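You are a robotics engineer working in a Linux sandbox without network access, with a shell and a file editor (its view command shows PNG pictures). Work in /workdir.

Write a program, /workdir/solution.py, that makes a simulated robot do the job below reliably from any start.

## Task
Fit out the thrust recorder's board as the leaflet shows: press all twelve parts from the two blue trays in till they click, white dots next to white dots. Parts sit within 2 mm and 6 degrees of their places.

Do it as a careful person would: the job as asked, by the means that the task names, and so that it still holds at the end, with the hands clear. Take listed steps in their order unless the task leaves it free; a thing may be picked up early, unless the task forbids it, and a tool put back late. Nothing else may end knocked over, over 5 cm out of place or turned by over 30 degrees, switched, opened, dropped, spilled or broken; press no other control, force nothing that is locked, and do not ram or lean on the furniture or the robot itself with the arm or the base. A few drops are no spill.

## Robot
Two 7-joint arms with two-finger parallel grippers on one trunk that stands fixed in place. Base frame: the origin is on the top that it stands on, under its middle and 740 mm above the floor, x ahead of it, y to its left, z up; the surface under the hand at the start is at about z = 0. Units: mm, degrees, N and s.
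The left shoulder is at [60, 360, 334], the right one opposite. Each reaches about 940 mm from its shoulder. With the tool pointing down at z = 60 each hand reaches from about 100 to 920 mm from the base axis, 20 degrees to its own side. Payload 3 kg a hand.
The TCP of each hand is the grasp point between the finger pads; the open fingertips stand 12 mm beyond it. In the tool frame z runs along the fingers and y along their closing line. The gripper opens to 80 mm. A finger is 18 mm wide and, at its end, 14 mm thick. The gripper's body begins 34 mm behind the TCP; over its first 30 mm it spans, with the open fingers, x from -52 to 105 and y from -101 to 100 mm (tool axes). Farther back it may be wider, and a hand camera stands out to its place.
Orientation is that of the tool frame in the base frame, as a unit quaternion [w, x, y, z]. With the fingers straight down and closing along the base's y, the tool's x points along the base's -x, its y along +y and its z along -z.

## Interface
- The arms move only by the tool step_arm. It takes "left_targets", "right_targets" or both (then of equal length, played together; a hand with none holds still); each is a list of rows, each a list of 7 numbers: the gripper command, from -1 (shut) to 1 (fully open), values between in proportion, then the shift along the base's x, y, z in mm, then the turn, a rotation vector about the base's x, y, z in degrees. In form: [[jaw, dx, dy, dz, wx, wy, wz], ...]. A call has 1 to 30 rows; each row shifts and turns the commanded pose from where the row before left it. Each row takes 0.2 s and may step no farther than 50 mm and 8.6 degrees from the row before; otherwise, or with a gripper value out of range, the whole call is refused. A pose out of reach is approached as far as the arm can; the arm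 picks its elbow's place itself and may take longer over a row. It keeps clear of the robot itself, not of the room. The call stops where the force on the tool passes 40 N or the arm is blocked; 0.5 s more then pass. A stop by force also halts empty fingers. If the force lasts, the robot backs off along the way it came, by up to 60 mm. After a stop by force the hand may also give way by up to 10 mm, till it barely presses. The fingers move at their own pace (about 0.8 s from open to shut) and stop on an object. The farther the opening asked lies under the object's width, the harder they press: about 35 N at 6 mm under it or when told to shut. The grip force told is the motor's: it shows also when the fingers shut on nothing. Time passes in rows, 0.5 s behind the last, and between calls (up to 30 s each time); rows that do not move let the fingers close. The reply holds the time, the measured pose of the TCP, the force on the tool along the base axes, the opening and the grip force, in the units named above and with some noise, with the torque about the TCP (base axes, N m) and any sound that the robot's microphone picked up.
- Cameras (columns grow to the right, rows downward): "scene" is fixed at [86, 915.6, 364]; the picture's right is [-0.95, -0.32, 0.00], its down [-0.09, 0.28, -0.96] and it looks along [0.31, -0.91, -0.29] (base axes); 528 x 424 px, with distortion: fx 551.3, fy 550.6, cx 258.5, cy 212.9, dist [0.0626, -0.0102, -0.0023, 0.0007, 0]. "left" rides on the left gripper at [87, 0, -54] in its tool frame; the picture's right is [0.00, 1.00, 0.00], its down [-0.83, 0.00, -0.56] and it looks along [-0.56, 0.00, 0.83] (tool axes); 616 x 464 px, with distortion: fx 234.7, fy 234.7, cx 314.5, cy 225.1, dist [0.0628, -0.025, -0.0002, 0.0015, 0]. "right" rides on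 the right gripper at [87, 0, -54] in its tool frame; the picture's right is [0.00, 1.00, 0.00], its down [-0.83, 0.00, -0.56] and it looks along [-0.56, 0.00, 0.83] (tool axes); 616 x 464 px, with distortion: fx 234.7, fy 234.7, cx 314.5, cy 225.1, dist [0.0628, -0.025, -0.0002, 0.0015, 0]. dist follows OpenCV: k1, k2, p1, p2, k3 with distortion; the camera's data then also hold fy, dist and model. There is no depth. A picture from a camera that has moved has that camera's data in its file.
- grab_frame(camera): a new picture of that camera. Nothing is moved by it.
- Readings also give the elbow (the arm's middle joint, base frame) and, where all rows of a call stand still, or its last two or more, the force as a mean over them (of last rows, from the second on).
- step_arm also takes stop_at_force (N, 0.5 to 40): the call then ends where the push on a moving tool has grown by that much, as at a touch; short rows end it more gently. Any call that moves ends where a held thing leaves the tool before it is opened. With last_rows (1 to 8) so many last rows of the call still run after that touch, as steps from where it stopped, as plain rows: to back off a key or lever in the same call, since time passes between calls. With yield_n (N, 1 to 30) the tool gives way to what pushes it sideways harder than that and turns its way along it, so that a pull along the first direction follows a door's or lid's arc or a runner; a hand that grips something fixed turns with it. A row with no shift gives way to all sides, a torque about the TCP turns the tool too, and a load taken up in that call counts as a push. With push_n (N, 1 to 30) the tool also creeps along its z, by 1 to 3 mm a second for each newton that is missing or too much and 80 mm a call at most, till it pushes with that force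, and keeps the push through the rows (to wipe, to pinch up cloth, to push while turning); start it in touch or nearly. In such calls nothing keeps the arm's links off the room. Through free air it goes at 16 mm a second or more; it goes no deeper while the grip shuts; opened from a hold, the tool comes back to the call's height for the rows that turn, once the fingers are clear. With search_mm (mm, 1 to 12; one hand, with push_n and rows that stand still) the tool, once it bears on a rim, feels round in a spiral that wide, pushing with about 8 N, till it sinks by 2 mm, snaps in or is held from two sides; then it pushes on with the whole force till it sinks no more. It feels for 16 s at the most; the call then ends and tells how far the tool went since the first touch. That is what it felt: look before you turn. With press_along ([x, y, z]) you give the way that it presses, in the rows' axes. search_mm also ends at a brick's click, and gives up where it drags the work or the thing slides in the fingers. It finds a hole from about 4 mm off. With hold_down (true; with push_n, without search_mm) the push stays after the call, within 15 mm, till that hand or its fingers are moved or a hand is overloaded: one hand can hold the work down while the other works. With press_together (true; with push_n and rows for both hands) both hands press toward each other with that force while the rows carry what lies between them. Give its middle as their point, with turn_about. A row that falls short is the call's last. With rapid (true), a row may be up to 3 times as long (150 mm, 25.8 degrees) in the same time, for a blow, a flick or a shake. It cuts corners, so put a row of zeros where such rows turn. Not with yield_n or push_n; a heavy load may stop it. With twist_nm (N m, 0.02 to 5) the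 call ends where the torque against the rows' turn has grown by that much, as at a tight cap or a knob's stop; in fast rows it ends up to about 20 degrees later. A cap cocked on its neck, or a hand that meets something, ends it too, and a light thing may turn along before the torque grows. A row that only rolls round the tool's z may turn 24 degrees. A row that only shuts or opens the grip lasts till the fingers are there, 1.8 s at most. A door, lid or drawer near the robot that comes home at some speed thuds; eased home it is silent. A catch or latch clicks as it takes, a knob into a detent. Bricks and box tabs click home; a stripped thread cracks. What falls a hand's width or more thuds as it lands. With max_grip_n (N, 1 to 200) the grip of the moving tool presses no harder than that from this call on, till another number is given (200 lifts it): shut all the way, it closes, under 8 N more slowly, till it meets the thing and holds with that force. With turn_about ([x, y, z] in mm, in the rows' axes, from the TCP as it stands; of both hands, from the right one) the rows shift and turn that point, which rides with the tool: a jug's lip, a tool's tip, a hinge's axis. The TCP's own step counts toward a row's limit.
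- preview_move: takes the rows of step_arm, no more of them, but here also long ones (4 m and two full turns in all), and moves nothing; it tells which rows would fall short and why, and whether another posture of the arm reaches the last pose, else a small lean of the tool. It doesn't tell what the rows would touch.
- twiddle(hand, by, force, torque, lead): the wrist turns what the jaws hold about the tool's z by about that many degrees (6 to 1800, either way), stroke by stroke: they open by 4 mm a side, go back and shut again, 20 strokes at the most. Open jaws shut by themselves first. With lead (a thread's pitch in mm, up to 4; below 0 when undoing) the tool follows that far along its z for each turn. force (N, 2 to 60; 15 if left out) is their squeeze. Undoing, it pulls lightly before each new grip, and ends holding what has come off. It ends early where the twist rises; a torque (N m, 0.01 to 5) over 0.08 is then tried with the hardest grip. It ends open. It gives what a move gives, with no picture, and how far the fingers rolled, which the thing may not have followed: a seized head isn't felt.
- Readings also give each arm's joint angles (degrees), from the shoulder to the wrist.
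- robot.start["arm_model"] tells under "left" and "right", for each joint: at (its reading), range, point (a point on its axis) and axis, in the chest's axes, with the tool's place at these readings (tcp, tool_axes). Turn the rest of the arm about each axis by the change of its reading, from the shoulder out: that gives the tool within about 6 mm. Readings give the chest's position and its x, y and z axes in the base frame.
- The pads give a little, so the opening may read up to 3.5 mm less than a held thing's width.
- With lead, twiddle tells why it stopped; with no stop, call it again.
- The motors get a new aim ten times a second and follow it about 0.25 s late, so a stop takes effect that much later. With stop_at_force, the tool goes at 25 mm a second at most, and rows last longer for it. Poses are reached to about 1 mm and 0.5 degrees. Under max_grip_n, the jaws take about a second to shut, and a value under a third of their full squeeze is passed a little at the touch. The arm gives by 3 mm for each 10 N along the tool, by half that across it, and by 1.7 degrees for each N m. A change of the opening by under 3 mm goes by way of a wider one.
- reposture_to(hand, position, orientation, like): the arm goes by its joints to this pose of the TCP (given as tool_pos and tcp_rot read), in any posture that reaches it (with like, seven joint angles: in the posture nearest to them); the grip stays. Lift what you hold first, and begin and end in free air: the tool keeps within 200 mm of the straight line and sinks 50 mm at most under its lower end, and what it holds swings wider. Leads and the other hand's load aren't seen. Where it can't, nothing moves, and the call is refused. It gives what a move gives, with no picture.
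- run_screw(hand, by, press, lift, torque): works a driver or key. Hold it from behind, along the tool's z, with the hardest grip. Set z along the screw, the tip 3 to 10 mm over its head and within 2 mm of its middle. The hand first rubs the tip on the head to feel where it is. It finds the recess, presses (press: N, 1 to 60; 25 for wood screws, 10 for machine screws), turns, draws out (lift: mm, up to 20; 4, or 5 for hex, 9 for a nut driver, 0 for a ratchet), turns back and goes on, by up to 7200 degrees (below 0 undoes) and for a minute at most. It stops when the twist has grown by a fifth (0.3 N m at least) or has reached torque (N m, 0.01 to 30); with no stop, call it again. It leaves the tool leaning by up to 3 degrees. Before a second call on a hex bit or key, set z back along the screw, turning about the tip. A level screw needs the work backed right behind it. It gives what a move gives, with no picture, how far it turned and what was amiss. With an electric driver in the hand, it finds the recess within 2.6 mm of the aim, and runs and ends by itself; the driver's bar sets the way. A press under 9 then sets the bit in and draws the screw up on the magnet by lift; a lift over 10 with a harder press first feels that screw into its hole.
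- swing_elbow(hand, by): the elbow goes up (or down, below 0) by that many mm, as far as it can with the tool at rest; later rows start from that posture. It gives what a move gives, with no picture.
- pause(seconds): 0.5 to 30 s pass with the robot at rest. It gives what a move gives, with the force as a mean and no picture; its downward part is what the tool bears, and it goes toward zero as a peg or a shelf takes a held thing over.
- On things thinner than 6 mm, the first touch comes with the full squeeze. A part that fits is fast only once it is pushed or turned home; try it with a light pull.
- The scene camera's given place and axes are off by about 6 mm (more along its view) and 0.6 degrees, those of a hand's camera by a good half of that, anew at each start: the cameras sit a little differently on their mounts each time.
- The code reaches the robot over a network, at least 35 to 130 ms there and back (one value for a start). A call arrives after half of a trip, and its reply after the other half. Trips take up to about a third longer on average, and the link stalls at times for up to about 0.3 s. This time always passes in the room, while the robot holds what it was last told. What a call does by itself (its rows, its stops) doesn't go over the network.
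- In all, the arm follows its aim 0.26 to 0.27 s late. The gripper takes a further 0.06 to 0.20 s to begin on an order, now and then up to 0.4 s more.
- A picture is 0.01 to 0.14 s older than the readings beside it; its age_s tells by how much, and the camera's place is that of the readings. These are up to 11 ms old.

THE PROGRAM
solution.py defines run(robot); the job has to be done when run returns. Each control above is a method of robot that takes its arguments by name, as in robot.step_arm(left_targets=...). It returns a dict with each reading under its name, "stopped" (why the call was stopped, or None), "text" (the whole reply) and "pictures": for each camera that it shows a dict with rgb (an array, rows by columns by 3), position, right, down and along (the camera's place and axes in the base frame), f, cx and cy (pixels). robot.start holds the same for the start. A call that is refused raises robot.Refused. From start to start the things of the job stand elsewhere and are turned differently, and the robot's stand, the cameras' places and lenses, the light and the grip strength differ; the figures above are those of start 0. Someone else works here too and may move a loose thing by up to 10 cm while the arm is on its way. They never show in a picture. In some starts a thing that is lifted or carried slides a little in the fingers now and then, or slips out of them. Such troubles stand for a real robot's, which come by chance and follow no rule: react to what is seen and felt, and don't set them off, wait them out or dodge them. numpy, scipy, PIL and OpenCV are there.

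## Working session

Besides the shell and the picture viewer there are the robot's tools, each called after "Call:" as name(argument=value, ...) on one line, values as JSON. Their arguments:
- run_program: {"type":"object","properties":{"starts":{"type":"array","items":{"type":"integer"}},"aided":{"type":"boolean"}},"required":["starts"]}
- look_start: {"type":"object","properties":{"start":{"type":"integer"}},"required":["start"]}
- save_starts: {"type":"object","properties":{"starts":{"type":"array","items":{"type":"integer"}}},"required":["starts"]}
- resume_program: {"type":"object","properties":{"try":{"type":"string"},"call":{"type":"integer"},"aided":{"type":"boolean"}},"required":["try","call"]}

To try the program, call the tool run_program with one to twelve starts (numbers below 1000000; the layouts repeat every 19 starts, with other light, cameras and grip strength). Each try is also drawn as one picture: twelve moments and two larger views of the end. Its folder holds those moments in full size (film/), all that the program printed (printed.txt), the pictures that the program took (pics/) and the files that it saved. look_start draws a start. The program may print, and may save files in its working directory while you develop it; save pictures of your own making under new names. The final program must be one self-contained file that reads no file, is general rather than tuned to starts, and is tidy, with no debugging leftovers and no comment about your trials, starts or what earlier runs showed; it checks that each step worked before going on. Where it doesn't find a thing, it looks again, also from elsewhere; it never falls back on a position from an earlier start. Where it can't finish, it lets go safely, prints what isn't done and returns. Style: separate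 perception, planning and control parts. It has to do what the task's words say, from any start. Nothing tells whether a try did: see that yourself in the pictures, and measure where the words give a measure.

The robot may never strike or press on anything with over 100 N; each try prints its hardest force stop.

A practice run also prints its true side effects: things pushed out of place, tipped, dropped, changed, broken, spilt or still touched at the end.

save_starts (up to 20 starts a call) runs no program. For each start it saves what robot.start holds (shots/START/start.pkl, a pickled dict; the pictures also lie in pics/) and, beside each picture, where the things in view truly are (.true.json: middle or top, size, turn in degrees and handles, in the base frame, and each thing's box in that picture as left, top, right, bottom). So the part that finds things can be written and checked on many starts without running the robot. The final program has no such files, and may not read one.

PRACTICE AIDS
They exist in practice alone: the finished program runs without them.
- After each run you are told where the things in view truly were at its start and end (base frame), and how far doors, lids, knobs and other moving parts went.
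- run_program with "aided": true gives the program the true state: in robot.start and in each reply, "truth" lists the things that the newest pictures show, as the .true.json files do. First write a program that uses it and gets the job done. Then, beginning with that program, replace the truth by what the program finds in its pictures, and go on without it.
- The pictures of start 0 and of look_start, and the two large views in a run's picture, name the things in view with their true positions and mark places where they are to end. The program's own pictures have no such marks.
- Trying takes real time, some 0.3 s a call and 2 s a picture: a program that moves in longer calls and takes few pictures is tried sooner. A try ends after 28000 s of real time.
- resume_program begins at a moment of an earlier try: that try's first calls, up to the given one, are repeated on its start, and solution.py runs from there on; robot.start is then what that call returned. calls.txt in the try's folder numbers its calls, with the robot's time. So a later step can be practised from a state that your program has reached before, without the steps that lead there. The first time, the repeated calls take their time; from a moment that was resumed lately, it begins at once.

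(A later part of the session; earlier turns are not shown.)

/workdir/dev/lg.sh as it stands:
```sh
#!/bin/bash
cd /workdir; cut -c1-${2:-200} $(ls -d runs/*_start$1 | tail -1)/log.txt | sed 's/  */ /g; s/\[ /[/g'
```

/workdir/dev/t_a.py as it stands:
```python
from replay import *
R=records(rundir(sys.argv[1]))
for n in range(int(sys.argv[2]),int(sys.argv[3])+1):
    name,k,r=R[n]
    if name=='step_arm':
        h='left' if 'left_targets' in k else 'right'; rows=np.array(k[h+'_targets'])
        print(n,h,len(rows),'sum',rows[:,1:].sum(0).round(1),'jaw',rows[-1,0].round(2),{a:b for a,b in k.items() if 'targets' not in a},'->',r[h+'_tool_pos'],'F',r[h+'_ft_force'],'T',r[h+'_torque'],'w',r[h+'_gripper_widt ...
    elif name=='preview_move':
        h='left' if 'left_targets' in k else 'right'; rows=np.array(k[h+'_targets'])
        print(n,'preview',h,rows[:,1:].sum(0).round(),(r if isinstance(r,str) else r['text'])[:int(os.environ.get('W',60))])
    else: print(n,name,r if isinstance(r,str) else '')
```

```bash
cd /workdir; L(){ dev/lg.sh $1 400 | awk -v a=$2 -v b=$3 '$1>=a && $1<=b' | grep -vE 'follow_board|^ *[a-z]{4}\[' | cut -c1-${4:-170}; }; echo 2; L 2 172 290; L 2 415 560; echo 3;  L 3 131 305
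```

```text
2
 172 refit 1v [-0.2 -0.8 0. -0. ] s4.0 TRUE d[-1.2 -0.3 -0.1] dyaw -1 tilt 2 
 172 ===== FUSE t=290 cpu=79
 178 recognise 1v fuse [364.9 -180.7 5.9] y140 up[-0. 1. -0.] low3.4 s4.3 m0.37 TRUE d[-0.1 -0.7 -0.1] dyaw 0 tilt 87 
 182 recognise 2v fuse [364.8 -180.8 6.8] y140 up[-0. 1. -0.] low4.3 s2.3 m0.37 TRUE d[-0.2 -0.8 0.8] dyaw 0 tilt 87 
 184 pv left 8: the arm would meet the other arm; short by 15.0 mm and 17.0 degrees; no clear posture from here
 186 pv left 6: the arm would meet the other arm; short by 20.0 mm and 17.0 degrees; no clear posture from here
 188 pv left 8: the arm would meet the other arm; short by 11.0 mm and 11.0 degrees; no clear posture from here
 190 pv left 7: the arm would meet the other arm; short by 16.0 mm and 25.0 degrees; no clear posture from here
 192 pv left 6: the arm would meet the other arm; short by 15.0 mm and 10.0 degrees; no clear posture from here
 196 pick left [360.2 -186.4 17.2] y50 t0 in part [0. 10.4 1.3] open 23 cost 1.3
 201 refit 1v [-1.8 0.1 -0. -0.2] s3.4 TRUE d[-1.9 -0.7 0.8] dyaw -0 tilt 87 
 204 ease_in short -0.1 off [-0.8 -1. 0.1] F [1.3 -0.2 -0.1] 
 206 grip w 17.5/19.0 F [0. 0.3 0.6] 
 207 hand_over [400. 0. 140.] [400. -16.9 156.9] y90 t45
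 210 fit_grip [0.6 0.4 0. 0.1 -0.4 0.2] marks [0, 0] TRUE d[-1.3 1.3 -0.4] dyaw 0 tilt 42 
 220 fit_offered [-0.2 -2.1 0.8 -2.4 -0. -0.1] facing 0 
 222 ease_in short 0.1 off [1.9 -0.6 -0.1] F [0.6 -0.1 -0.2] 
 224 grip w 18.3/19.0 F [-1.1 -0.3 0.1] 
 228 pv left 6: joint 6, 7 at its end ; short by 7.0 mm and 2.0 degrees; another posture of the arm)
 229 pv left 7: joint 6, 7 at its end ; short by 9.0 mm and 2.0 degrees; another posture of the arm)
 230 pv left 4: joint 5, 6 at its end ; short by 34.0 mm and 0.0 degrees; another posture of the arm)
 231 pv left 8: joint 5, 6 at its end ; short by 10.0 mm and 3.0 degrees; another posture of the arm)
 232 pv left 4: joint 5, 6 at its end ; short by 8.0 mm and 2.0 degrees; another posture of the arm)
 233 !!! SETBACK in unwind the left hand did not get where it was sent (out of reach)
 234 pv left 2: joint 5, 6 at its end ; short by 12.0 mm and 3.0 degrees; another posture of the arm)
 235 pv left 1: joint 5, 6 at its end ; short by 29.0 mm and 0.0 degrees; another posture of the arm)
 236 pv left 3: joint 5, 6 at its end ; short by 25.0 mm and 6.0 degrees; another posture of the arm)
 237 pv left 1: joint 5, 6 at its end ; short by 5.0 mm and 2.0 degrees; another posture of the arm)
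 238 !!! SETBACK in unwind the left hand did not get where it was sent (out of reach)
 239 pv left 2: joint 5, 6 at its end ; short by 21.0 mm and 5.0 degrees; another posture of the arm)
 240 pv left 1: joint 5, 6 at its end ; short by 21.0 mm and 1.0 degrees; another posture of the arm)
 241 pv left 3: joint 5, 6 at its end ; short by 25.0 mm and 6.0 degrees; another posture of the arm)
 242 pv left 1: joint 5, 6 at its end ; short by 6.0 mm and 2.0 degrees; another posture of the arm)
 244 !!! SETBACK in unwind the left hand did not get where it was sent (out of reach)
 245 pv left 2: joint 5, 6 at its end ; short by 21.0 mm and 5.0 degrees; another posture of the arm)
 246 pv left 1: joint 5, 6 at its end ; short by 12.0 mm and 1.0 degrees; another posture of the arm)
 247 pv left 2: joint 5, 6 at its end ; short by 17.0 mm and 4.0 degrees; another posture of the arm)
 248 pv left 1: joint 5, 6 at its end ; short by 17.0 mm and 5.0 degrees; another posture of the arm)
 250 unwind left 
 254 fit_grip [-0.6 -0.2 0. 0. 0.1 0. ] marks [0, 0] TRUE d[0.2 1.1 -0. ] dyaw 0 tilt 0 
 256 stop row 7 (right hand): TOUCH
 258 put_down [230. 13. 9.] 
 261 make_safe done 
 283 note_all leaflet [519. -9. 0.] trays [[364.0, 245.0], [361.0, -268.0]]
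 283 ===== FUSE t=404 cpu=96
 287 recognise 1v fuse [229. 14.9 1.8] y179 up[0. 1. 0.] low-0.7 s4.6 m0.42 TRUE d[-1. -0.1 -0.2] dyaw -180 tilt 87 
 290 recognise 2v fuse [229.1 15.1 2.2] y179 up[0. 1. 0.] low-0.3 s2.9 m0.35 TRUE d[-0.9 0.1 0.2] dyaw 180 tilt 87 
 290 recognise 2v None amplifier [229. -52. 10.] 
 415 refit 1v [-1. -0.4 -0. -0.7] s0.3 TRUE d[-3. 0.3 -0. ] dyaw -1 tilt 0 
 415 ===== CLOCK t=593 cpu=116
 418 recognise 1v clock module [304.3 402.8 4.2] y152 up[-0. -0. 1.] low-2.1 s5.6 m0.28 TRUE d[-0.7 -0.2 -1.8] dyaw -1 tilt 0 
 421 recognise 2v clock module [303.9 402.9 6.9] y153 up[-0. -0. 1.] low0.6 s4.9 m0.26 TRUE d[-1.1 -0.1 0.9] dyaw -0 tilt 0 
 424 pv right 3: the arm would meet the other arm; short by 22.0 mm and 1.0 degrees; another posture of the arm)
 425 pv right 3: the arm would meet the other arm; short by 19.0 mm and 1.0 degrees; another posture of the arm)
 426 pv right 5: the arm would meet the other arm; short by 95.0 mm and 24.0 degrees; another posture of the arm)
 427 pv right 3: the arm would meet the other arm; short by 21.0 mm and 1.0 degrees; another posture of the arm)
 428 drag left [305. 401.1 27.6] y-60 t45 [27.05 7.25 0. ]
 432 refit 3v [0.2 0.1 0.2 0.2] s4.7 TRUE d[-0.9 0. 0.6] dyaw -0 tilt 0 
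 438 stop row 4 (left hand): TOUCH
 439 ease_in short 2.9 off [1.7 -1.2 -2.4] F [-0.1 -0.3 -0.2] 
 442 ===== CLOCK t=635 cpu=125
 445 recognise 1v clock module [330.2 409.7 4. ] y153 up[-0. -0. 1.] low-2.2 s5.3 m0.26 TRUE d[-0.8 -0.3 -2. ] dyaw -0 tilt 0 
 448 recognise 2v clock module [329.8 410.1 6.4] y153 up[0. -0. 1.] low0.2 s4.7 m0.25 TRUE d[-1.2 0.1 0.4] dyaw 0 tilt 0 
 451 pick right [326.4 403.4 18.2] y-117 t30 in part [0. 7.5 18.1] open 32 cost 3.2
 455 !!! SETBACK in pick the right hand did not get where it was sent (out of reach)
 458 make_safe done 
 480 note_all leaflet [519. -9. 0.] trays [[364.0, 245.0], [361.0, -268.0]]
 480 ===== CLOCK t=692 cpu=141
 503 note_all leaflet [519. -9. 0.] trays [[364.0, 245.0], [361.0, -268.0]]
 508 recognise 1v clock module [330.3 409.9 5.2] y153 up[-0. -0. 1.] low-1.1 s5.3 m0.27 TRUE d[-0.7 -0.1 -0.8] dyaw -0 tilt 0 
 511 recognise 2v clock module [330. 410.2 6.7] y153 up[-0. -0. 1.] low0.4 s4.8 m0.26 TRUE d[-1. 0.2 0.7] dyaw 0 tilt 0 
 514 pv right 4: the arm would meet the other arm; short by 139.0 mm and 0.0 degrees; another posture of the arm)
 515 pick right [321.2 392.9 17.7] y-117 t45 in part [0. 19.4 17.5] open 32 cost 7.0
 519 refit 1v [1.2 -0.4 -0. -0.3] s5.1 TRUE d[0.2 -0.3 0.4] dyaw -0 tilt 0 
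 524 ease_in short -1.0 off [-0.3 0.6 1.1] F [0.5 -0.3 -0.2] 
 526 grip w 22.9/24.0 F [-0.1 0. 0.1] 
 528 pv right 2: joint 3, 6 at its end ; short by 108.0 mm and 10.0 degrees; another posture of the arm)
 529 pv right 2: the arm would meet the other arm; short by 125.0 mm and 41.0 degrees; another posture of the arm)
 530 pv right 2: the arm would meet the other arm; short by 125.0 mm and 38.0 degrees; another posture of the arm)
 531 pv right 2: the arm would meet the other arm; short by 100.0 mm and 40.0 degrees; another posture of the arm)
 532 pv right 2: the arm would meet the other arm; short by 64.0 mm and 37.0 degrees; another posture of the arm)
 533 pv right 3: the arm would meet the robot's body; short by 10.0 mm and 0.0 degrees; another posture of the arm)
 534 pv right 2: the arm would meet the other arm; short by 23.0 mm and 38.0 degrees; another posture of the arm)
 535 pv right 4: the arm would meet the robot's body; short by 115.0 mm and 0.0 degrees; another posture of the arm)
 536 pv right 2: the arm would meet the other arm; short by 59.0 mm and 36.0 degrees; another posture of the arm)
 537 pv right 2: the arm would meet the other arm; short by 89.0 mm and 20.0 degrees; another posture of the arm)
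 538 pv right 2: the arm would meet the other arm; short by 71.0 mm and 42.0 degrees; no clear posture from here
 539 pv right 2: the arm would meet the other arm; short by 75.0 mm and 43.0 degrees; no clear posture from here
 540 pv right 2: joint 3, 6 at its end ; short by 81.0 mm and 7.0 degrees; another posture of the arm)
 541 pv right 2: the arm would meet the other arm; short by 19.0 mm and 39.0 degrees; another posture of the arm)
 542 pv right 2: joint 3 at its end ; short by 131.0 mm and 27.0 degrees; another posture of the arm)
 542 !!! SETBACK in put_down there is no room to put the clock module down
 543 pv right 2: joint 3, 6 at its end ; short by 108.0 mm and 10.0 degrees; another posture of the arm)
 544 pv right 2: the arm would meet the other arm; short by 125.0 mm and 41.0 degrees; another posture of the arm)
 545 pv right 2: the arm would meet the other arm; short by 125.0 mm and 38.0 degrees; another posture of the arm)
 546 pv right 2: the arm would meet the other arm; short by 100.0 mm and 40.0 degrees; another posture of the arm)
 547 pv right 2: the arm would meet the other arm; short by 64.0 mm and 37.0 degrees; another posture of the arm)
 548 pv right 3: the arm would meet the robot's body; short by 10.0 mm and 0.0 degrees; another posture of the arm)
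 549 pv right 2: the arm would meet the other arm; short by 23.0 mm and 38.0 degrees; another posture of the arm)
 550 pv right 4: the arm would meet the robot's body; short by 115.0 mm and 0.0 degrees; another posture of the arm)
 551 pv right 2: the arm would meet the other arm; short by 59.0 mm and 36.0 degrees; another posture of the arm)
 552 pv right 2: the arm would meet the other arm; short by 89.0 mm and 20.0 degrees; another posture of the arm)
 553 pv right 2: the arm would meet the other arm; short by 71.0 mm and 42.0 degrees; no clear posture from here
 554 pv right 2: the arm would meet the other arm; short by 75.0 mm and 43.0 degrees; no clear posture from here
 555 pv right 2: joint 3, 6 at its end ; short by 81.0 mm and 7.0 degrees; another posture of the arm)
 556 pv right 2: the arm would meet the other arm; short by 19.0 mm and 39.0 degrees; another posture of the arm)
 557 pv right 2: joint 3 at its end ; short by 131.0 mm and 27.0 degrees; another posture of the arm)
 557 !!! SETBACK in put_down there is no room to put the clock module down
 558 pv right 2: joint 3, 6 at its end ; short by 108.0 mm and 10.0 degrees; another posture of the arm)
 559 pv right 2: the arm would meet the other arm; short by 125.0 mm and 41.0 degrees; another posture of the arm)
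 560 pv right 2: the arm would meet the other arm; short by 125.0 mm and 38.0 degrees; another posture of the arm)
3
 131 refit 1v [0.1 -0.2 0. -0.2] s4.4 TRUE d[0.3 0.2 0.1] dyaw -1 tilt 0 
 131 ===== TORQUE t=232 cpu=68
 134 pv left 18: the arm would meet the other arm; short by 29.0 mm and 1.0 degrees; no clear posture from here
 137 recognise 1v amplifier [199.2 -192.5 5.3] y54 up[-0. -0. 1.] low-0.0 s5.4 m0.15 TRUE d[1.2 -1.5 0.3] dyaw 0 tilt 0 
 140 recognise 2v amplifier [199.3 -192.4 5. ] y54 up[-0. -0. 1.] low-0.4 s4.5 m0.16 TRUE d[1.3 -1.4 -0. ] dyaw 0 tilt 0 
 141 pick left [199.3 -192.4 17.6] y-36 t0 in part [0. 0. 17.7] open 34 cost 1.8
 145 refit 3v [0. 0. -0.2 -0.1] s4.9 TRUE d[1.3 -1.4 0.1] dyaw 0 tilt 0 
 147 ease_in short -0.4 off [0.5 -0. 0.4] F [0.3 0.2 0.2] 
 149 grip w 28.8/30.0 F [-0.4 -0.1 -1. ] 
 153 fit_grip [0. -0.7 0. 0.1 -0. 0.4] marks [-1, 39] TRUE d[-0.1 -1.7 -1.1] dyaw -1 tilt 0 
 172 press False c0.2 h0.1 [381.2 -47.6 36.7] y-173 t0 6.3/-0 5.1/0 4.1/1 3.1/-1 1.8/-0 0.6/-0 0.2/3 0.2/6 0.2/8 0.1/13 0.1/16 0.1/17 0.1/20 0.2/6 side [0.3 0.7] F [-3. -
 176 fit_grip [0.1 0.1 0. 0.1 0.1 0.4] marks [-27, 6] TRUE d[0.7 -2.4 0.2] dyaw -1 tilt 0 
 191 stop row 2 (left hand): the force on the tool passed its limit at 40 N (the readings are from after the stop)
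 192 press False c-inf h-0.1 [380.9 -47.5 36.9] y-173 t0 6.3/0 4.8/-1 4.7/3 4.7/4 4.4/8 -0.0/2 -0.0/3 -0.0/5 -0.0/11 -0.0/14 -0.1/16 -0.1/1 4.9/0 side [0.4 1. ] F [1. -1.
 196 fit_grip [0. 0. 0. 0.1 0.1 0.4] marks [-29, -11] TRUE d[0.2 -2.1 -0.6] dyaw -1 tilt 0 
 211 heard: snap
 213 press True c4.0 h0.0 [379.4 -47.4 36.8] y-172 t0 7.0/0 6.2/0 5.5/1 4.8/2 4.0/5 3.5/7 3.5/8 3.3/13 3.0/14 0.0/11 0.0/15 0.0/4 side [-0.8 -1.1] F [-6. -8.] 
 216 refit 1v [-0.2 -0.7 0. 0.1] s3.6 TRUE d[0.4 -1.6 -0.1] dyaw -1 tilt 0 
 216 ===== FUSE t=353 cpu=80
 222 recognise 1v fuse [268.3 -439.5 15. ] y53 up[0. -0. 1.] low6.4 s4.2 m0.27 TRUE d[0.3 0.5 6. ] dyaw -180 tilt 0 
 225 recognise 2v fuse [268.3 -439.6 8.8] y53 up[-0. -0. 1.] low0.2 s3.6 m0.20 TRUE d[0.3 0.4 -0.2] dyaw 180 tilt 0 
 225 recognise 2v knob [266.2 -393.8 11.5] y-3 up[-0. 0. 1.] low4.2 s2.1 m0.90 TRUE d[0.2 0.2 -0.5] dyaw 155 tilt 0 
 226 pv right 2: the arm would meet the robot's body; short by 28.0 mm and 15.0 degrees; another posture of the arm)
 227 pv right 2: the arm would meet the robot's body; short by 10.0 mm and 7.0 degrees; another posture of the arm)
 230 pv left 2: joint 1 at its end ; short by 17.0 mm and 3.0 degrees; another posture of the arm)
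 231 pv right 3: joint 4, 7 at its end ; short by 89.0 mm and 34.0 degrees; another posture of the arm)
 232 drag right [265.7 -438.1 32.2] y-30 t25 [24.25 -14. 0. ]
 236 refit 3v [0.1 0.1 -0.2 -0.1] s4.4 TRUE d[0.4 0.5 -0.2] dyaw 180 tilt 0 
 242 stop row 4 (right hand): TOUCH
 243 ease_in short 2.9 off [0.7 0.9 -2.9] F [-0.1 0.5 1.4] 
 246 ===== FUSE t=406 cpu=89
 249 recognise 1v fuse [276.8 -445.8 2.1] y56 up[-0. 0. 1.] low-6.5 s4.3 m0.01 TRUE d[5.8 -2.8 0.1] dyaw 179 tilt 87 
 252 recognise 2v fuse [271.2 -442.2 2.9] y56 up[-0. 1. -0.] low0.4 s3.9 m0.32 TRUE d[0.2 0.8 0.9] dyaw 179 tilt 87 
 253 drag right [270.4 -443.7 20.1] y0 t25 [19.8 -19.8 0. ]
 256 refit 3v [-0. -0.2 -0.2 0.2] s4.0 TRUE d[0.2 0.6 0.8] dyaw 180 tilt 87 
 258 stop row 5 (right hand): TOUCH
 259 ease_in short 3.1 off [0.3 0.9 -3.3] F [0.4 0.4 0.7] 
 262 ===== FUSE t=429 cpu=94
 265 recognise 1v fuse [290.3 -461.7 3.3] y56 up[-0. 1. 0.] low0.8 s4.4 m0.32 TRUE d[0.3 0.3 1.3] dyaw -180 tilt 87 
 268 recognise 2v fuse [290.2 -461.8 2.2] y56 up[-0. 1. 0.] low-0.3 s1.7 m0.47 TRUE d[0.2 0.2 0.2] dyaw -180 tilt 87 
 269 pv right 5: joint 2, 4 at its end ; short by 147.0 mm and 0.0 degrees; another posture of the arm)
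 270 pv right 3: joint 4, 7 at its end ; short by 8.0 mm and 6.0 degrees; another posture of the arm)
 271 pv right 3: joint 2, 4 at its end ; short by 147.0 mm and 0.0 degrees; another posture of the arm)
 272 pick right [291.5 -459.8 15. ] y56 t15 in part [2.3 12.3 8.6] open 25 cost 5.2
 276 refit 3v [0. 0. -0.2 0.1] s4.2 TRUE d[0.3 0.3 0.5] dyaw -180 tilt 87 
 279 ease_in short -0.4 off [0.1 0.6 0.4] F [0.7 -0.3 0.2] 
 281 grip w 15.8/17.2 F [-0.6 0.3 0.7] 
 283 pv right 1: the arm would meet the robot's body; short by 7.0 mm and 0.0 degrees; another posture of the arm)
 284 pv right 1: the arm would meet the robot's body; short by 7.0 mm and 0.0 degrees; another posture of the arm)
 285 pv right 1: the arm would meet the robot's body; short by 7.0 mm and 0.0 degrees; another posture of the arm)
 286 pv right 1: the arm would meet the robot's body; short by 7.0 mm and 0.0 degrees; another posture of the arm)
 287 pv right 1: the arm would meet the robot's body; short by 7.0 mm and 0.0 degrees; another posture of the arm)
 288 pv right 1: the arm would meet the robot's body; short by 7.0 mm and 0.0 degrees; another posture of the arm)
 289 pv right 1: the arm would meet the robot's body; short by 7.0 mm and 0.0 degrees; another posture of the arm)
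 290 pv right 1: the arm would meet the robot's body; short by 7.0 mm and 0.0 degrees; another posture of the arm)
 291 pv right 1: the arm would meet the robot's body; short by 7.0 mm and 0.0 degrees; another posture of the arm)
 292 pv right 1: the arm would meet the robot's body; short by 7.0 mm and 0.0 degrees; another posture of the arm)
 292 !!! SETBACK in put_down there is no room to put the fuse down
 293 pv right 1: the arm would meet the robot's body; short by 7.0 mm and 0.0 degrees; another posture of the arm)
 294 pv right 1: the arm would meet the robot's body; short by 7.0 mm and 0.0 degrees; another posture of the arm)
 295 pv right 1: the arm would meet the robot's body; short by 7.0 mm and 0.0 degrees; another posture of the arm)
 296 pv right 1: the arm would meet the robot's body; short by 7.0 mm and 0.0 degrees; another posture of the arm)
 297 pv right 1: the arm would meet the robot's body; short by 7.0 mm and 0.0 degrees; another posture of the arm)
 298 pv right 1: the arm would meet the robot's body; short by 7.0 mm and 0.0 degrees; another posture of the arm)
 299 pv right 1: the arm would meet the robot's body; short by 7.0 mm and 0.0 degrees; another posture of the arm)
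 300 pv right 1: the arm would meet the robot's body; short by 7.0 mm and 0.0 degrees; another posture of the arm)
 301 pv right 1: the arm would meet the robot's body; short by 7.0 mm and 0.0 degrees; another posture of the arm)
 302 pv right 1: the arm would meet the robot's body; short by 7.0 mm and 0.0 degrees; another posture of the arm)
 302 !!! SETBACK in put_down there is no room to put the fuse down
 303 pv right 1: the arm would meet the robot's body; short by 7.0 mm and 0.0 degrees; another posture of the arm)
 304 pv right 1: the arm would meet the robot's body; short by 7.0 mm and 0.0 degrees; another posture of the arm)
 305 pv right 1: the arm would meet the robot's body; short by 7.0 mm and 0.0 degrees; another posture of the arm)
```

```bash
cd /workdir; L(){ dev/lg.sh $1 400 | awk -v a=$2 -v b=$3 '$1>=a && $1<=b' | grep -vE 'follow_board|^ *[a-z]{4}\[' | cut -c1-${4:-150}; }; echo 4; L 4 86 215; echo 5; L 5 195 265; echo 6; L 6 150 168; echo 8; L 8 551 564 200; echo 9; L 9 280 297; cd dev; W=200 J=1 python3 t_a.py 6 151 166;  W=200 J=1 python3 t_a.py 8 552 564
```

```text
4
 86 note_all leaflet [513. 22. 0.] trays [[365.0, -214.0], [366.0, 293.0]]
 86 ===== THRUST t=143 cpu=61
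 91 recognise 1v amplifier [268.1 384.5 14.8] y90 up[0.1 0.1 1. ] low7.6 s4.8 m0.22 TRUE d[0.1 -0.5 5.8] dyaw -0 tilt 0 
 94 recognise 2v amplifier [268.9 384.2 10.1] y89 up[0. 0. 1.] low4.8 s5.3 m0.22 TRUE d[0.9 -0.8 1.1] dyaw -1 tilt 0 (5s)
 97 pick right [268.9 384.2 22.1] y-91 t0 in part [0. 0. 17.7] open 28 cost 0.0
 102 refit 1v [-1.2 0.8 0. 0.1] s4.9 TRUE d[-0.3 0.1 0.8] dyaw -1 tilt 0 
 108 ease_in short -0.1 off [-0.1 0.6 0.1] F [-0.1 -1. -0.4] 
 111 !!! SETBACK in grip the right hand did not get a proper hold of the amplifier
 115 make_safe done 
 135 note_all leaflet [513. 21. 0.] trays [[365.0, -215.0], [367.0, 292.0]]
 135 ===== THRUST t=235 cpu=80
 140 recognise 1v amplifier [486.5 -297. 8.1] y97 up[0. -0. 1.] low2.8 s4.6 m0.14 TRUE d[-0.5 -0. 3.1] dyaw 4 tilt 0 
 143 recognise 2v amplifier [487.6 -296.8 6.1] y93 up[-0. 0. 1.] low0.8 s4.2 m0.31 TRUE d[0.6 0.2 1.1] dyaw -0 tilt 0 (4s)
 143 recognise 2v None amplifier [492. -314. 10.] (4s)
 143 !!! SETBACK in advance there is no way to take the amplifier
 145 make_safe done 
 165 note_all leaflet [513. 22. 0.] trays [[365.0, -215.0], [368.0, 293.0]]
 165 ===== THRUST t=287 cpu=105
 168 recognise 1v amplifier [269.2 385. 19.2] y89 up[-0.1 0.3 1. ] low11.2 s4.1 m0.23 TRUE d[-0.8 0. 10.2] dyaw -1 tilt 0 
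 171 recognise 2v amplifier [270.7 384.5 10.3] y89 up[0. 0. 1.] low5.0 s5.2 m0.21 TRUE d[0.7 -0.5 1.3] dyaw -1 tilt 0 (4s)
 171 recognise 2v None amplifier [276. 401. 10.] 
 174 pick right [270.4 371.5 22.2] y89 t0 in part [-13. 0. 17.7] open 28 cost 3.2
 177 refit 1v [-0.5 3.5 0.1 0.8] s4.2 TRUE d[0.2 2.9 0.9] dyaw -0 tilt 0 
 180 stop row 5 (right hand): TOUCH
 181 ease_in short 4.2 off [-0.3 -0.4 -4.2] F [0.1 0.7 -0.3] 
 181 !!! SETBACK in pick the fingers met something above the amplifier
 184 make_safe done 
 204 note_all leaflet [513. 21. 0.] trays [[365.0, -214.0], [367.0, 293.0]]
 204 ===== THRUST t=354 cpu=127
 209 recognise 1v amplifier [487.6 -296.9 6.1] y93 up[0. 0. 1.] low0.8 s5.4 m0.17 TRUE d[0.6 0.1 1.1] dyaw -0 tilt 0 
 212 recognise 2v amplifier [487.7 -296.8 5.7] y92 up[-0. 0. 1.] low0.4 s3.7 m0.19 TRUE d[0.7 0.2 0.7] dyaw -1 tilt 0 (4s)
 212 recognise 2v None amplifier [481. -314. 10.] (4s)
 212 !!! SETBACK in advance there is no way to take the amplifier
 214 make_safe done 
5
 195 refit 1v [-0.1 0.8 -0. -0.4] s2.6 TRUE d[-0.4 0.6 0.1] dyaw -1 tilt 0 
 195 ===== TORQUE t=318 cpu=97
 198 recognise 1v terminal plug [416.4 24.7 11.6] y-48 up[-0. -1. -0.] low5.8 s5.2 m0.24 TRUE d[0.4 -0.3 1.6] dyaw 0 tilt 90 
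 201 recognise 2v terminal plug [416.4 24.7 10.4] y-47 up[0. -1. -0.] low4.6 s3.6 m0.26 TRUE d[0.4 -0.3 0.4] dyaw 1 tilt 90 (4s)
 201 recognise 2v buzzer [425.8 60.4 11.6] y-68 up[0. 0. 1.] low4.2 s3.8 m0.15 TRUE d[-0.2 0.4 -0.4] dyaw -2 tilt 0 
 204 recognise 1v terminal plug [206.6 -82.2 9.8] y66 up[0. -1. 0.] low4.0 s5.3 m0.29 TRUE d[-0.4 -0.2 3.8] dyaw -0 tilt 90 
 207 recognise 2v terminal plug [206.7 -82.1 6.6] y66 up[-0. -1. 0.] low0.8 s3.6 m0.31 TRUE d[-0.3 -0.1 0.6] dyaw 0 tilt 90 
 210 recognise 1v None amplifier [328. 115. 10.] 
 213 recognise 1v None amplifier [328. 115. 10.] 
 220 recognise 1v None amplifier [193. -256. 10.] 
 221 pv left 2: the arm would meet the robot's body; short by 3.0 mm and 3.0 degrees; another posture of the arm)
 224 recognise 1v None amplifier [193. -256. 10.] 
 225 pv left 2: the arm would meet the robot's body; short by 19.0 mm and 6.0 degrees; another posture of the arm)
 226 pv left 3: the arm would meet the robot's body; short by 6.0 mm and 2.0 degrees; another posture of the arm)
 229 recognise 1v None amplifier [157. -244. 10.] 
 230 pv left 3: the arm would meet the robot's body; short by 14.0 mm and 8.0 degrees; no clear posture from here
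 233 recognise 1v None amplifier [157. -244. 10.] 
 255 note_all leaflet [509. -137. 0.] trays [[360.0, -432.0], [366.0, 93.0]]
 259 recognise 1v amplifier [356.4 59. 14.7] y-120 up[0.1 0. 1. ] low7.8 s5.2 m0.17 TRUE d[-0.6 -0. 5.7] dyaw 0 tilt 0 
 262 recognise 2v amplifier [356.5 59.7 9.9] y-120 up[-0. -0. 1.] low4.6 s3.2 m0.15 TRUE d[-0.5 0.7 0.9] dyaw -0 tilt 0 (4s)
 262 recognise 2v clock module [321.7 5.1 10.6] y-124 up[-0. -0. 1.] low4.3 s4.1 m0.23 TRUE d[-0.3 0.1 0.6] dyaw 0 tilt 0 
 262 recognise 2v None amplifier [367. 74. 10.] 
 262 recognise 2v None amplifier [349. 41. 10.] (4s)
 262 !!! SETBACK in advance there is no way to take the amplifier
 265 make_safe done 
6
 150 refit 1v [1.4 0.3 0. -0.3] s2.2 TRUE d[2.6 0.8 -0.6] dyaw -1 tilt 4 
 150 ===== TORQUE t=251 cpu=69
 156 recognise 1v terminal plug [231.6 351. 10.1] y153 up[-0. 1. -0.] low4.3 s5.3 m0.08 TRUE d[0.6 0. 0.1] dyaw 0 tilt 90 
 157 pv right 13: the arm would meet the other arm; short by 2.0 mm and 7.0 degrees; another posture of the arm)
 158 pv right 6: the arm would meet the other arm; short by 1.0 mm and 4.0 degrees; no clear posture from here
 161 !!! SETBACK in find the right hand did not get where it was sent (out of reach)
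 162 pv right 1: the arm would meet the other arm; short by 20.0 mm and 0.0 degrees; another posture of the arm)
 163 pv right 1: the arm would meet the other arm; short by 21.0 mm and 0.0 degrees; another posture of the arm)
 164 pv right 1: the arm would meet the other arm; short by 20.0 mm and 0.0 degrees; another posture of the arm)
 165 pv right 1: the arm would meet the other arm; short by 20.0 mm and 0.0 degrees; another posture of the arm)
 166 !!! SETBACK in unwind the right hand did not get where it was sent (out of reach)
 167 pv right 1: the arm would meet the other arm; short by 21.0 mm and 0.0 degrees; another posture of the arm)
 168 pv right 1: the arm would meet the other arm; short by 21.0 mm and 0.0 degrees; another posture of the arm)
8
 551 refit 1v [-0.1 -0.3 0. -3. ] s0.6 TRUE d[-0.7 0.3 0.4] dyaw -4 tilt 0 
 551 ===== DISPLAY t=863 cpu=165
 554 recognise 1v display [107.1 161.5 8.2] y-23 up[0. -0. 1.] low2.5 s5.7 m0.12 TRUE d[0.1 0.5 2.2] dyaw -0 tilt 0 
 557 recognise 2v display [107.1 161.5 5.8] y-23 up[0. -0. 1.] low0.1 s4.4 m0.16 TRUE d[0.1 0.5 -0.2] dyaw -0 tilt 0 
 558 pv right 3: the arm would meet the other arm; short by 2.0 mm and 42.0 degrees; another posture of the arm)
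 559 pv right 3: the arm would meet the other arm; short by 2.0 mm and 33.0 degrees; another posture of the arm)
 560 pv right 3: the arm would meet the other arm; short by 2.0 mm and 42.0 degrees; another posture of the arm)
 561 pv right 2: the arm would meet the other arm; short by 4.0 mm and 27.0 degrees; another posture of the arm)
 562 pv right 3: the arm would meet the other arm; short by 2.0 mm and 30.0 degrees; another posture of the arm)
 563 !!! SETBACK in unwind the right hand did not get where it was sent (out of reach)
 564 !!! SETBACK in unwind the right hand did not get where it was sent (out of reach)
9
 280 refit 1v [0.4 0.7 0. -0.2] s2.0 TRUE d[0.2 0.3 0.4] dyaw 0 tilt 0 
 280 ===== CLOCK t=457 cpu=93
 281 pv right 28: the arm would meet the robot's body; short by 17.0 mm and 0.0 degrees; no clear posture from here
 282 pv right 13: the arm would meet the robot's body; short by 16.0 mm and 0.0 degrees; no clear posture from here
 283 pv right 11: the arm would meet the robot's body; short by 10.0 mm and 2.0 degrees; no clear posture from here
 284 pv right 25: the arm would meet the robot's body; short by 11.0 mm and 3.0 degrees; no clear posture from here
 288 recognise 1v clock module [155.6 301.2 5.5] y87 up[-0. 0. 1.] low-0.8 s5.5 m0.25 TRUE d[-0.4 0.2 -0.5] dyaw 0 tilt 0 
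 289 pv right 2: the arm would meet the robot's body; short by 9.0 mm and 3.0 degrees; no clear posture from here
 290 pv right 3: the arm would meet the other arm; short by 36.0 mm and 0.0 degrees; another posture of the arm)
 293 recognise 1v clock module [157.1 301.3 11.8] y88 up[-0.1 -0.3 0.9] low2.3 s5.4 m0.57 TRUE d[1.1 0.3 5.8] dyaw 1 tilt 0 
 296 recognise 2v clock module [155.6 301.2 6.9] y87 up[-0. -0. 1.] low0.7 s5.1 m0.27 TRUE d[-0.4 0.2 0.9] dyaw 0 tilt 0 
 296 !!! SETBACK in advance there is no way to take the clock module
151 preview left [122. 275. 392.   0.  -0.   2.] every row is in reach
152 left 15 sum [121.5 274.5 392.2   0.   -0.5   2.1] jaw -0.05 {} -> [430.0, 380.6, 470.3] F [0.4, -0.8, 0.1] T [0.02, -0.01, 0.0] w 38.1 J [-28, -36, 18, 131, 11, 84, -14] 
153 preview right [-137.  653. -411.   -3.   20.   -0.] every row is in reach
154 right 23 sum [-137.   652.7 -410.7   -2.9   19.6   -0.1] jaw -1.0 {} -> [293.9, 349.7, 58.0] F [-0.6, -0.4, 0.5] T [0.03, 0.02, 0.01] w 0.3 J [47, 69, 37, 60, -18, 66, 74] 
155 right 3 sum [-1.7  3.9  1.4  0.   0.2  0.2] jaw -1.0 {} -> [293.1, 353.7, 58.3] F [0.2, 0.0, 0.0] T [-0.01, 0.01, -0.01] w 0.3 J [48, 70, 37, 58, -18, 67, 73] 
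156 grab_frame 
157 preview right [-68.  -6.   0.  10.   3. 210.] right hand would fall short: row 13, 14, 15, 16, 17, 18, 19, 20, 21, 22, 23, 24, 25, 26, 27, 28, 29 (row 13: the arm would meet the other arm; short by 2.0 mm and 7.0 degrees; another posture of the a
158 preview right [-68.  -6.   0.  10.   3. 210.] right hand would fall short: row 6, 7, 8, 9, 10, 11, 12, 13, 14, 15, 16 (row 6: the arm would meet the other arm; short by 1.0 mm and 4.0 degrees; no clear posture reaches the last pose from here; it 
159 preview right [-59.  -1.   1.  16.   4. 210.] every row is in reach
160 right 30 sum [-56.7  -1.    0.7  16.7   3.4 203.3] jaw -1.0 {} -> [266.2, 354.3, 59.7] F [0.4, 0.8, -0.1] T [-0.01, -0.06, 0.0] w 0.3 J [48, 69, 44, 64, -47, 70, -3] 
161 right 3 sum [-1.9 -0.   0.  -0.5  0.9  6.9] jaw -1.0 {} -> [264.3, 354.6, 60.5] F [-0.5, -0.7, -1.1] T [0.02, 0.0, 0.02] w 0.3 J [47, 72, 50, 63, -52, 72, -8] 
162 preview right [ 166. -655.  410.    4.   -3. -103.] right hand would fall short: row 1 (row 1: the arm would meet the other arm; short by 20.0 mm and 0.0 degrees; another posture of the arm reaches the last pose)
163 preview right [ 166. -655.  410.    4.   -3. -103.] right hand would fall short: row 1, 2, 3 (row 1: the arm would meet the other arm; short by 21.0 mm and 0.0 degrees; another posture of the arm reaches the last pose)
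164 preview right [ 166. -655.  410.    6.    0. -103.] right hand would fall short: row 1 (row 1: the arm would meet the other arm; short by 20.0 mm and 0.0 degrees; another posture of the arm reaches the last pose)
165 preview right [ 166. -655.  410.    6.    0. -103.] right hand would fall short: row 1 (row 1: the arm would meet the other arm; short by 20.0 mm and 0.0 degrees; another posture of the arm reaches the last pose)
166 right 7 sum [  0.    0.  269.5   0.    0.    0. ] jaw -1.0 {} -> [264.3, 354.6, 60.4] F [0.1, 0.2, -0.4] T [-0.04, 0.0, 0.01] w 0.3 J [47, 72, 50, 63, -52, 72, -8] 
552 preview right [-143.  225.  -19.    3.   20.   19.] every row is in reach
553 right 12 sum [-142.6  225.   -18.9    2.9   19.9   19. ] jaw -0.45 {} -> [175.2, 160.6, 58.1] F [0.8, -0.1, 0.4] T [0.02, 0.01, -0.01] w 21.7 J [25, 41, 46, 125, -18, 35, 81] 
554 grab_frame 
555 preview right [-72.   7.  -1.  14.  -8. 120.] every row is in reach
556 right 20 sum [-71.6   7.   -1.5  14.4  -8.3 119.8] jaw -0.45 {} -> [104.0, 168.0, 58.4] F [1.2, 0.2, 0.1] T [-0.02, -0.04, 0.0] w 21.7 J [28, 44, 53, 126, -58, 40, 4] 
557 grab_frame 
558 preview right [ 218. -178.  -21.    0.   -0.   56.] right hand would fall short: row 3, 4, 5 (row 3: the arm would meet the other arm; short by 2.0 mm and 42.0 degrees; another posture of the arm reaches the last pose)
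559 preview right [ 220. -178.  -20.   -1.   10.   56.] right hand would fall short: row 3, 4, 5, 6 (row 3: the arm would meet the other arm; short by 2.0 mm and 33.0 degrees; another posture of the arm reaches the last pose)
560 preview right [  3.  -6. -40.  -0.  -0. 127.] right hand would fall short: row 3, 4, 5 (row 3: the arm would meet the other arm; short by 2.0 mm and 42.0 degrees; another posture of the arm reaches the last pose)
561 preview right [  4.  -4. -40. -15.  -1. -53.] right hand would fall short: row 2, 3, 4 (row 2: the arm would meet the other arm; short by 4.0 mm and 27.0 degrees; another posture of the arm reaches the last pose)
562 preview right [  3.  -7. -40.  -1.  12. 127.] right hand would fall short: row 3, 4, 5 (row 3: the arm would meet the other arm; short by 2.0 mm and 30.0 degrees; another posture of the arm reaches the last pose)
563 right 8 sum [  0.    0.  271.6   0.    0.    0. ] jaw -0.45 {} -> [104.0, 165.7, 236.3] F [0.1, 0.0, 0.2] T [-0.02, -0.01, -0.03] w 21.7 J [4, 30, 85, 127, -37, 56, -8] 
564 right 4 sum [ 0.   0.  93.7  0.   0.   0. ] jaw -0.45 {} -> [104.0, 165.9, 236.4] F [-0.6, -0.7, -0.3] T [0.01, 0.03, -0.01] w 21.7 J [4, 30, 85, 127, -37, 56, -8] 
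```

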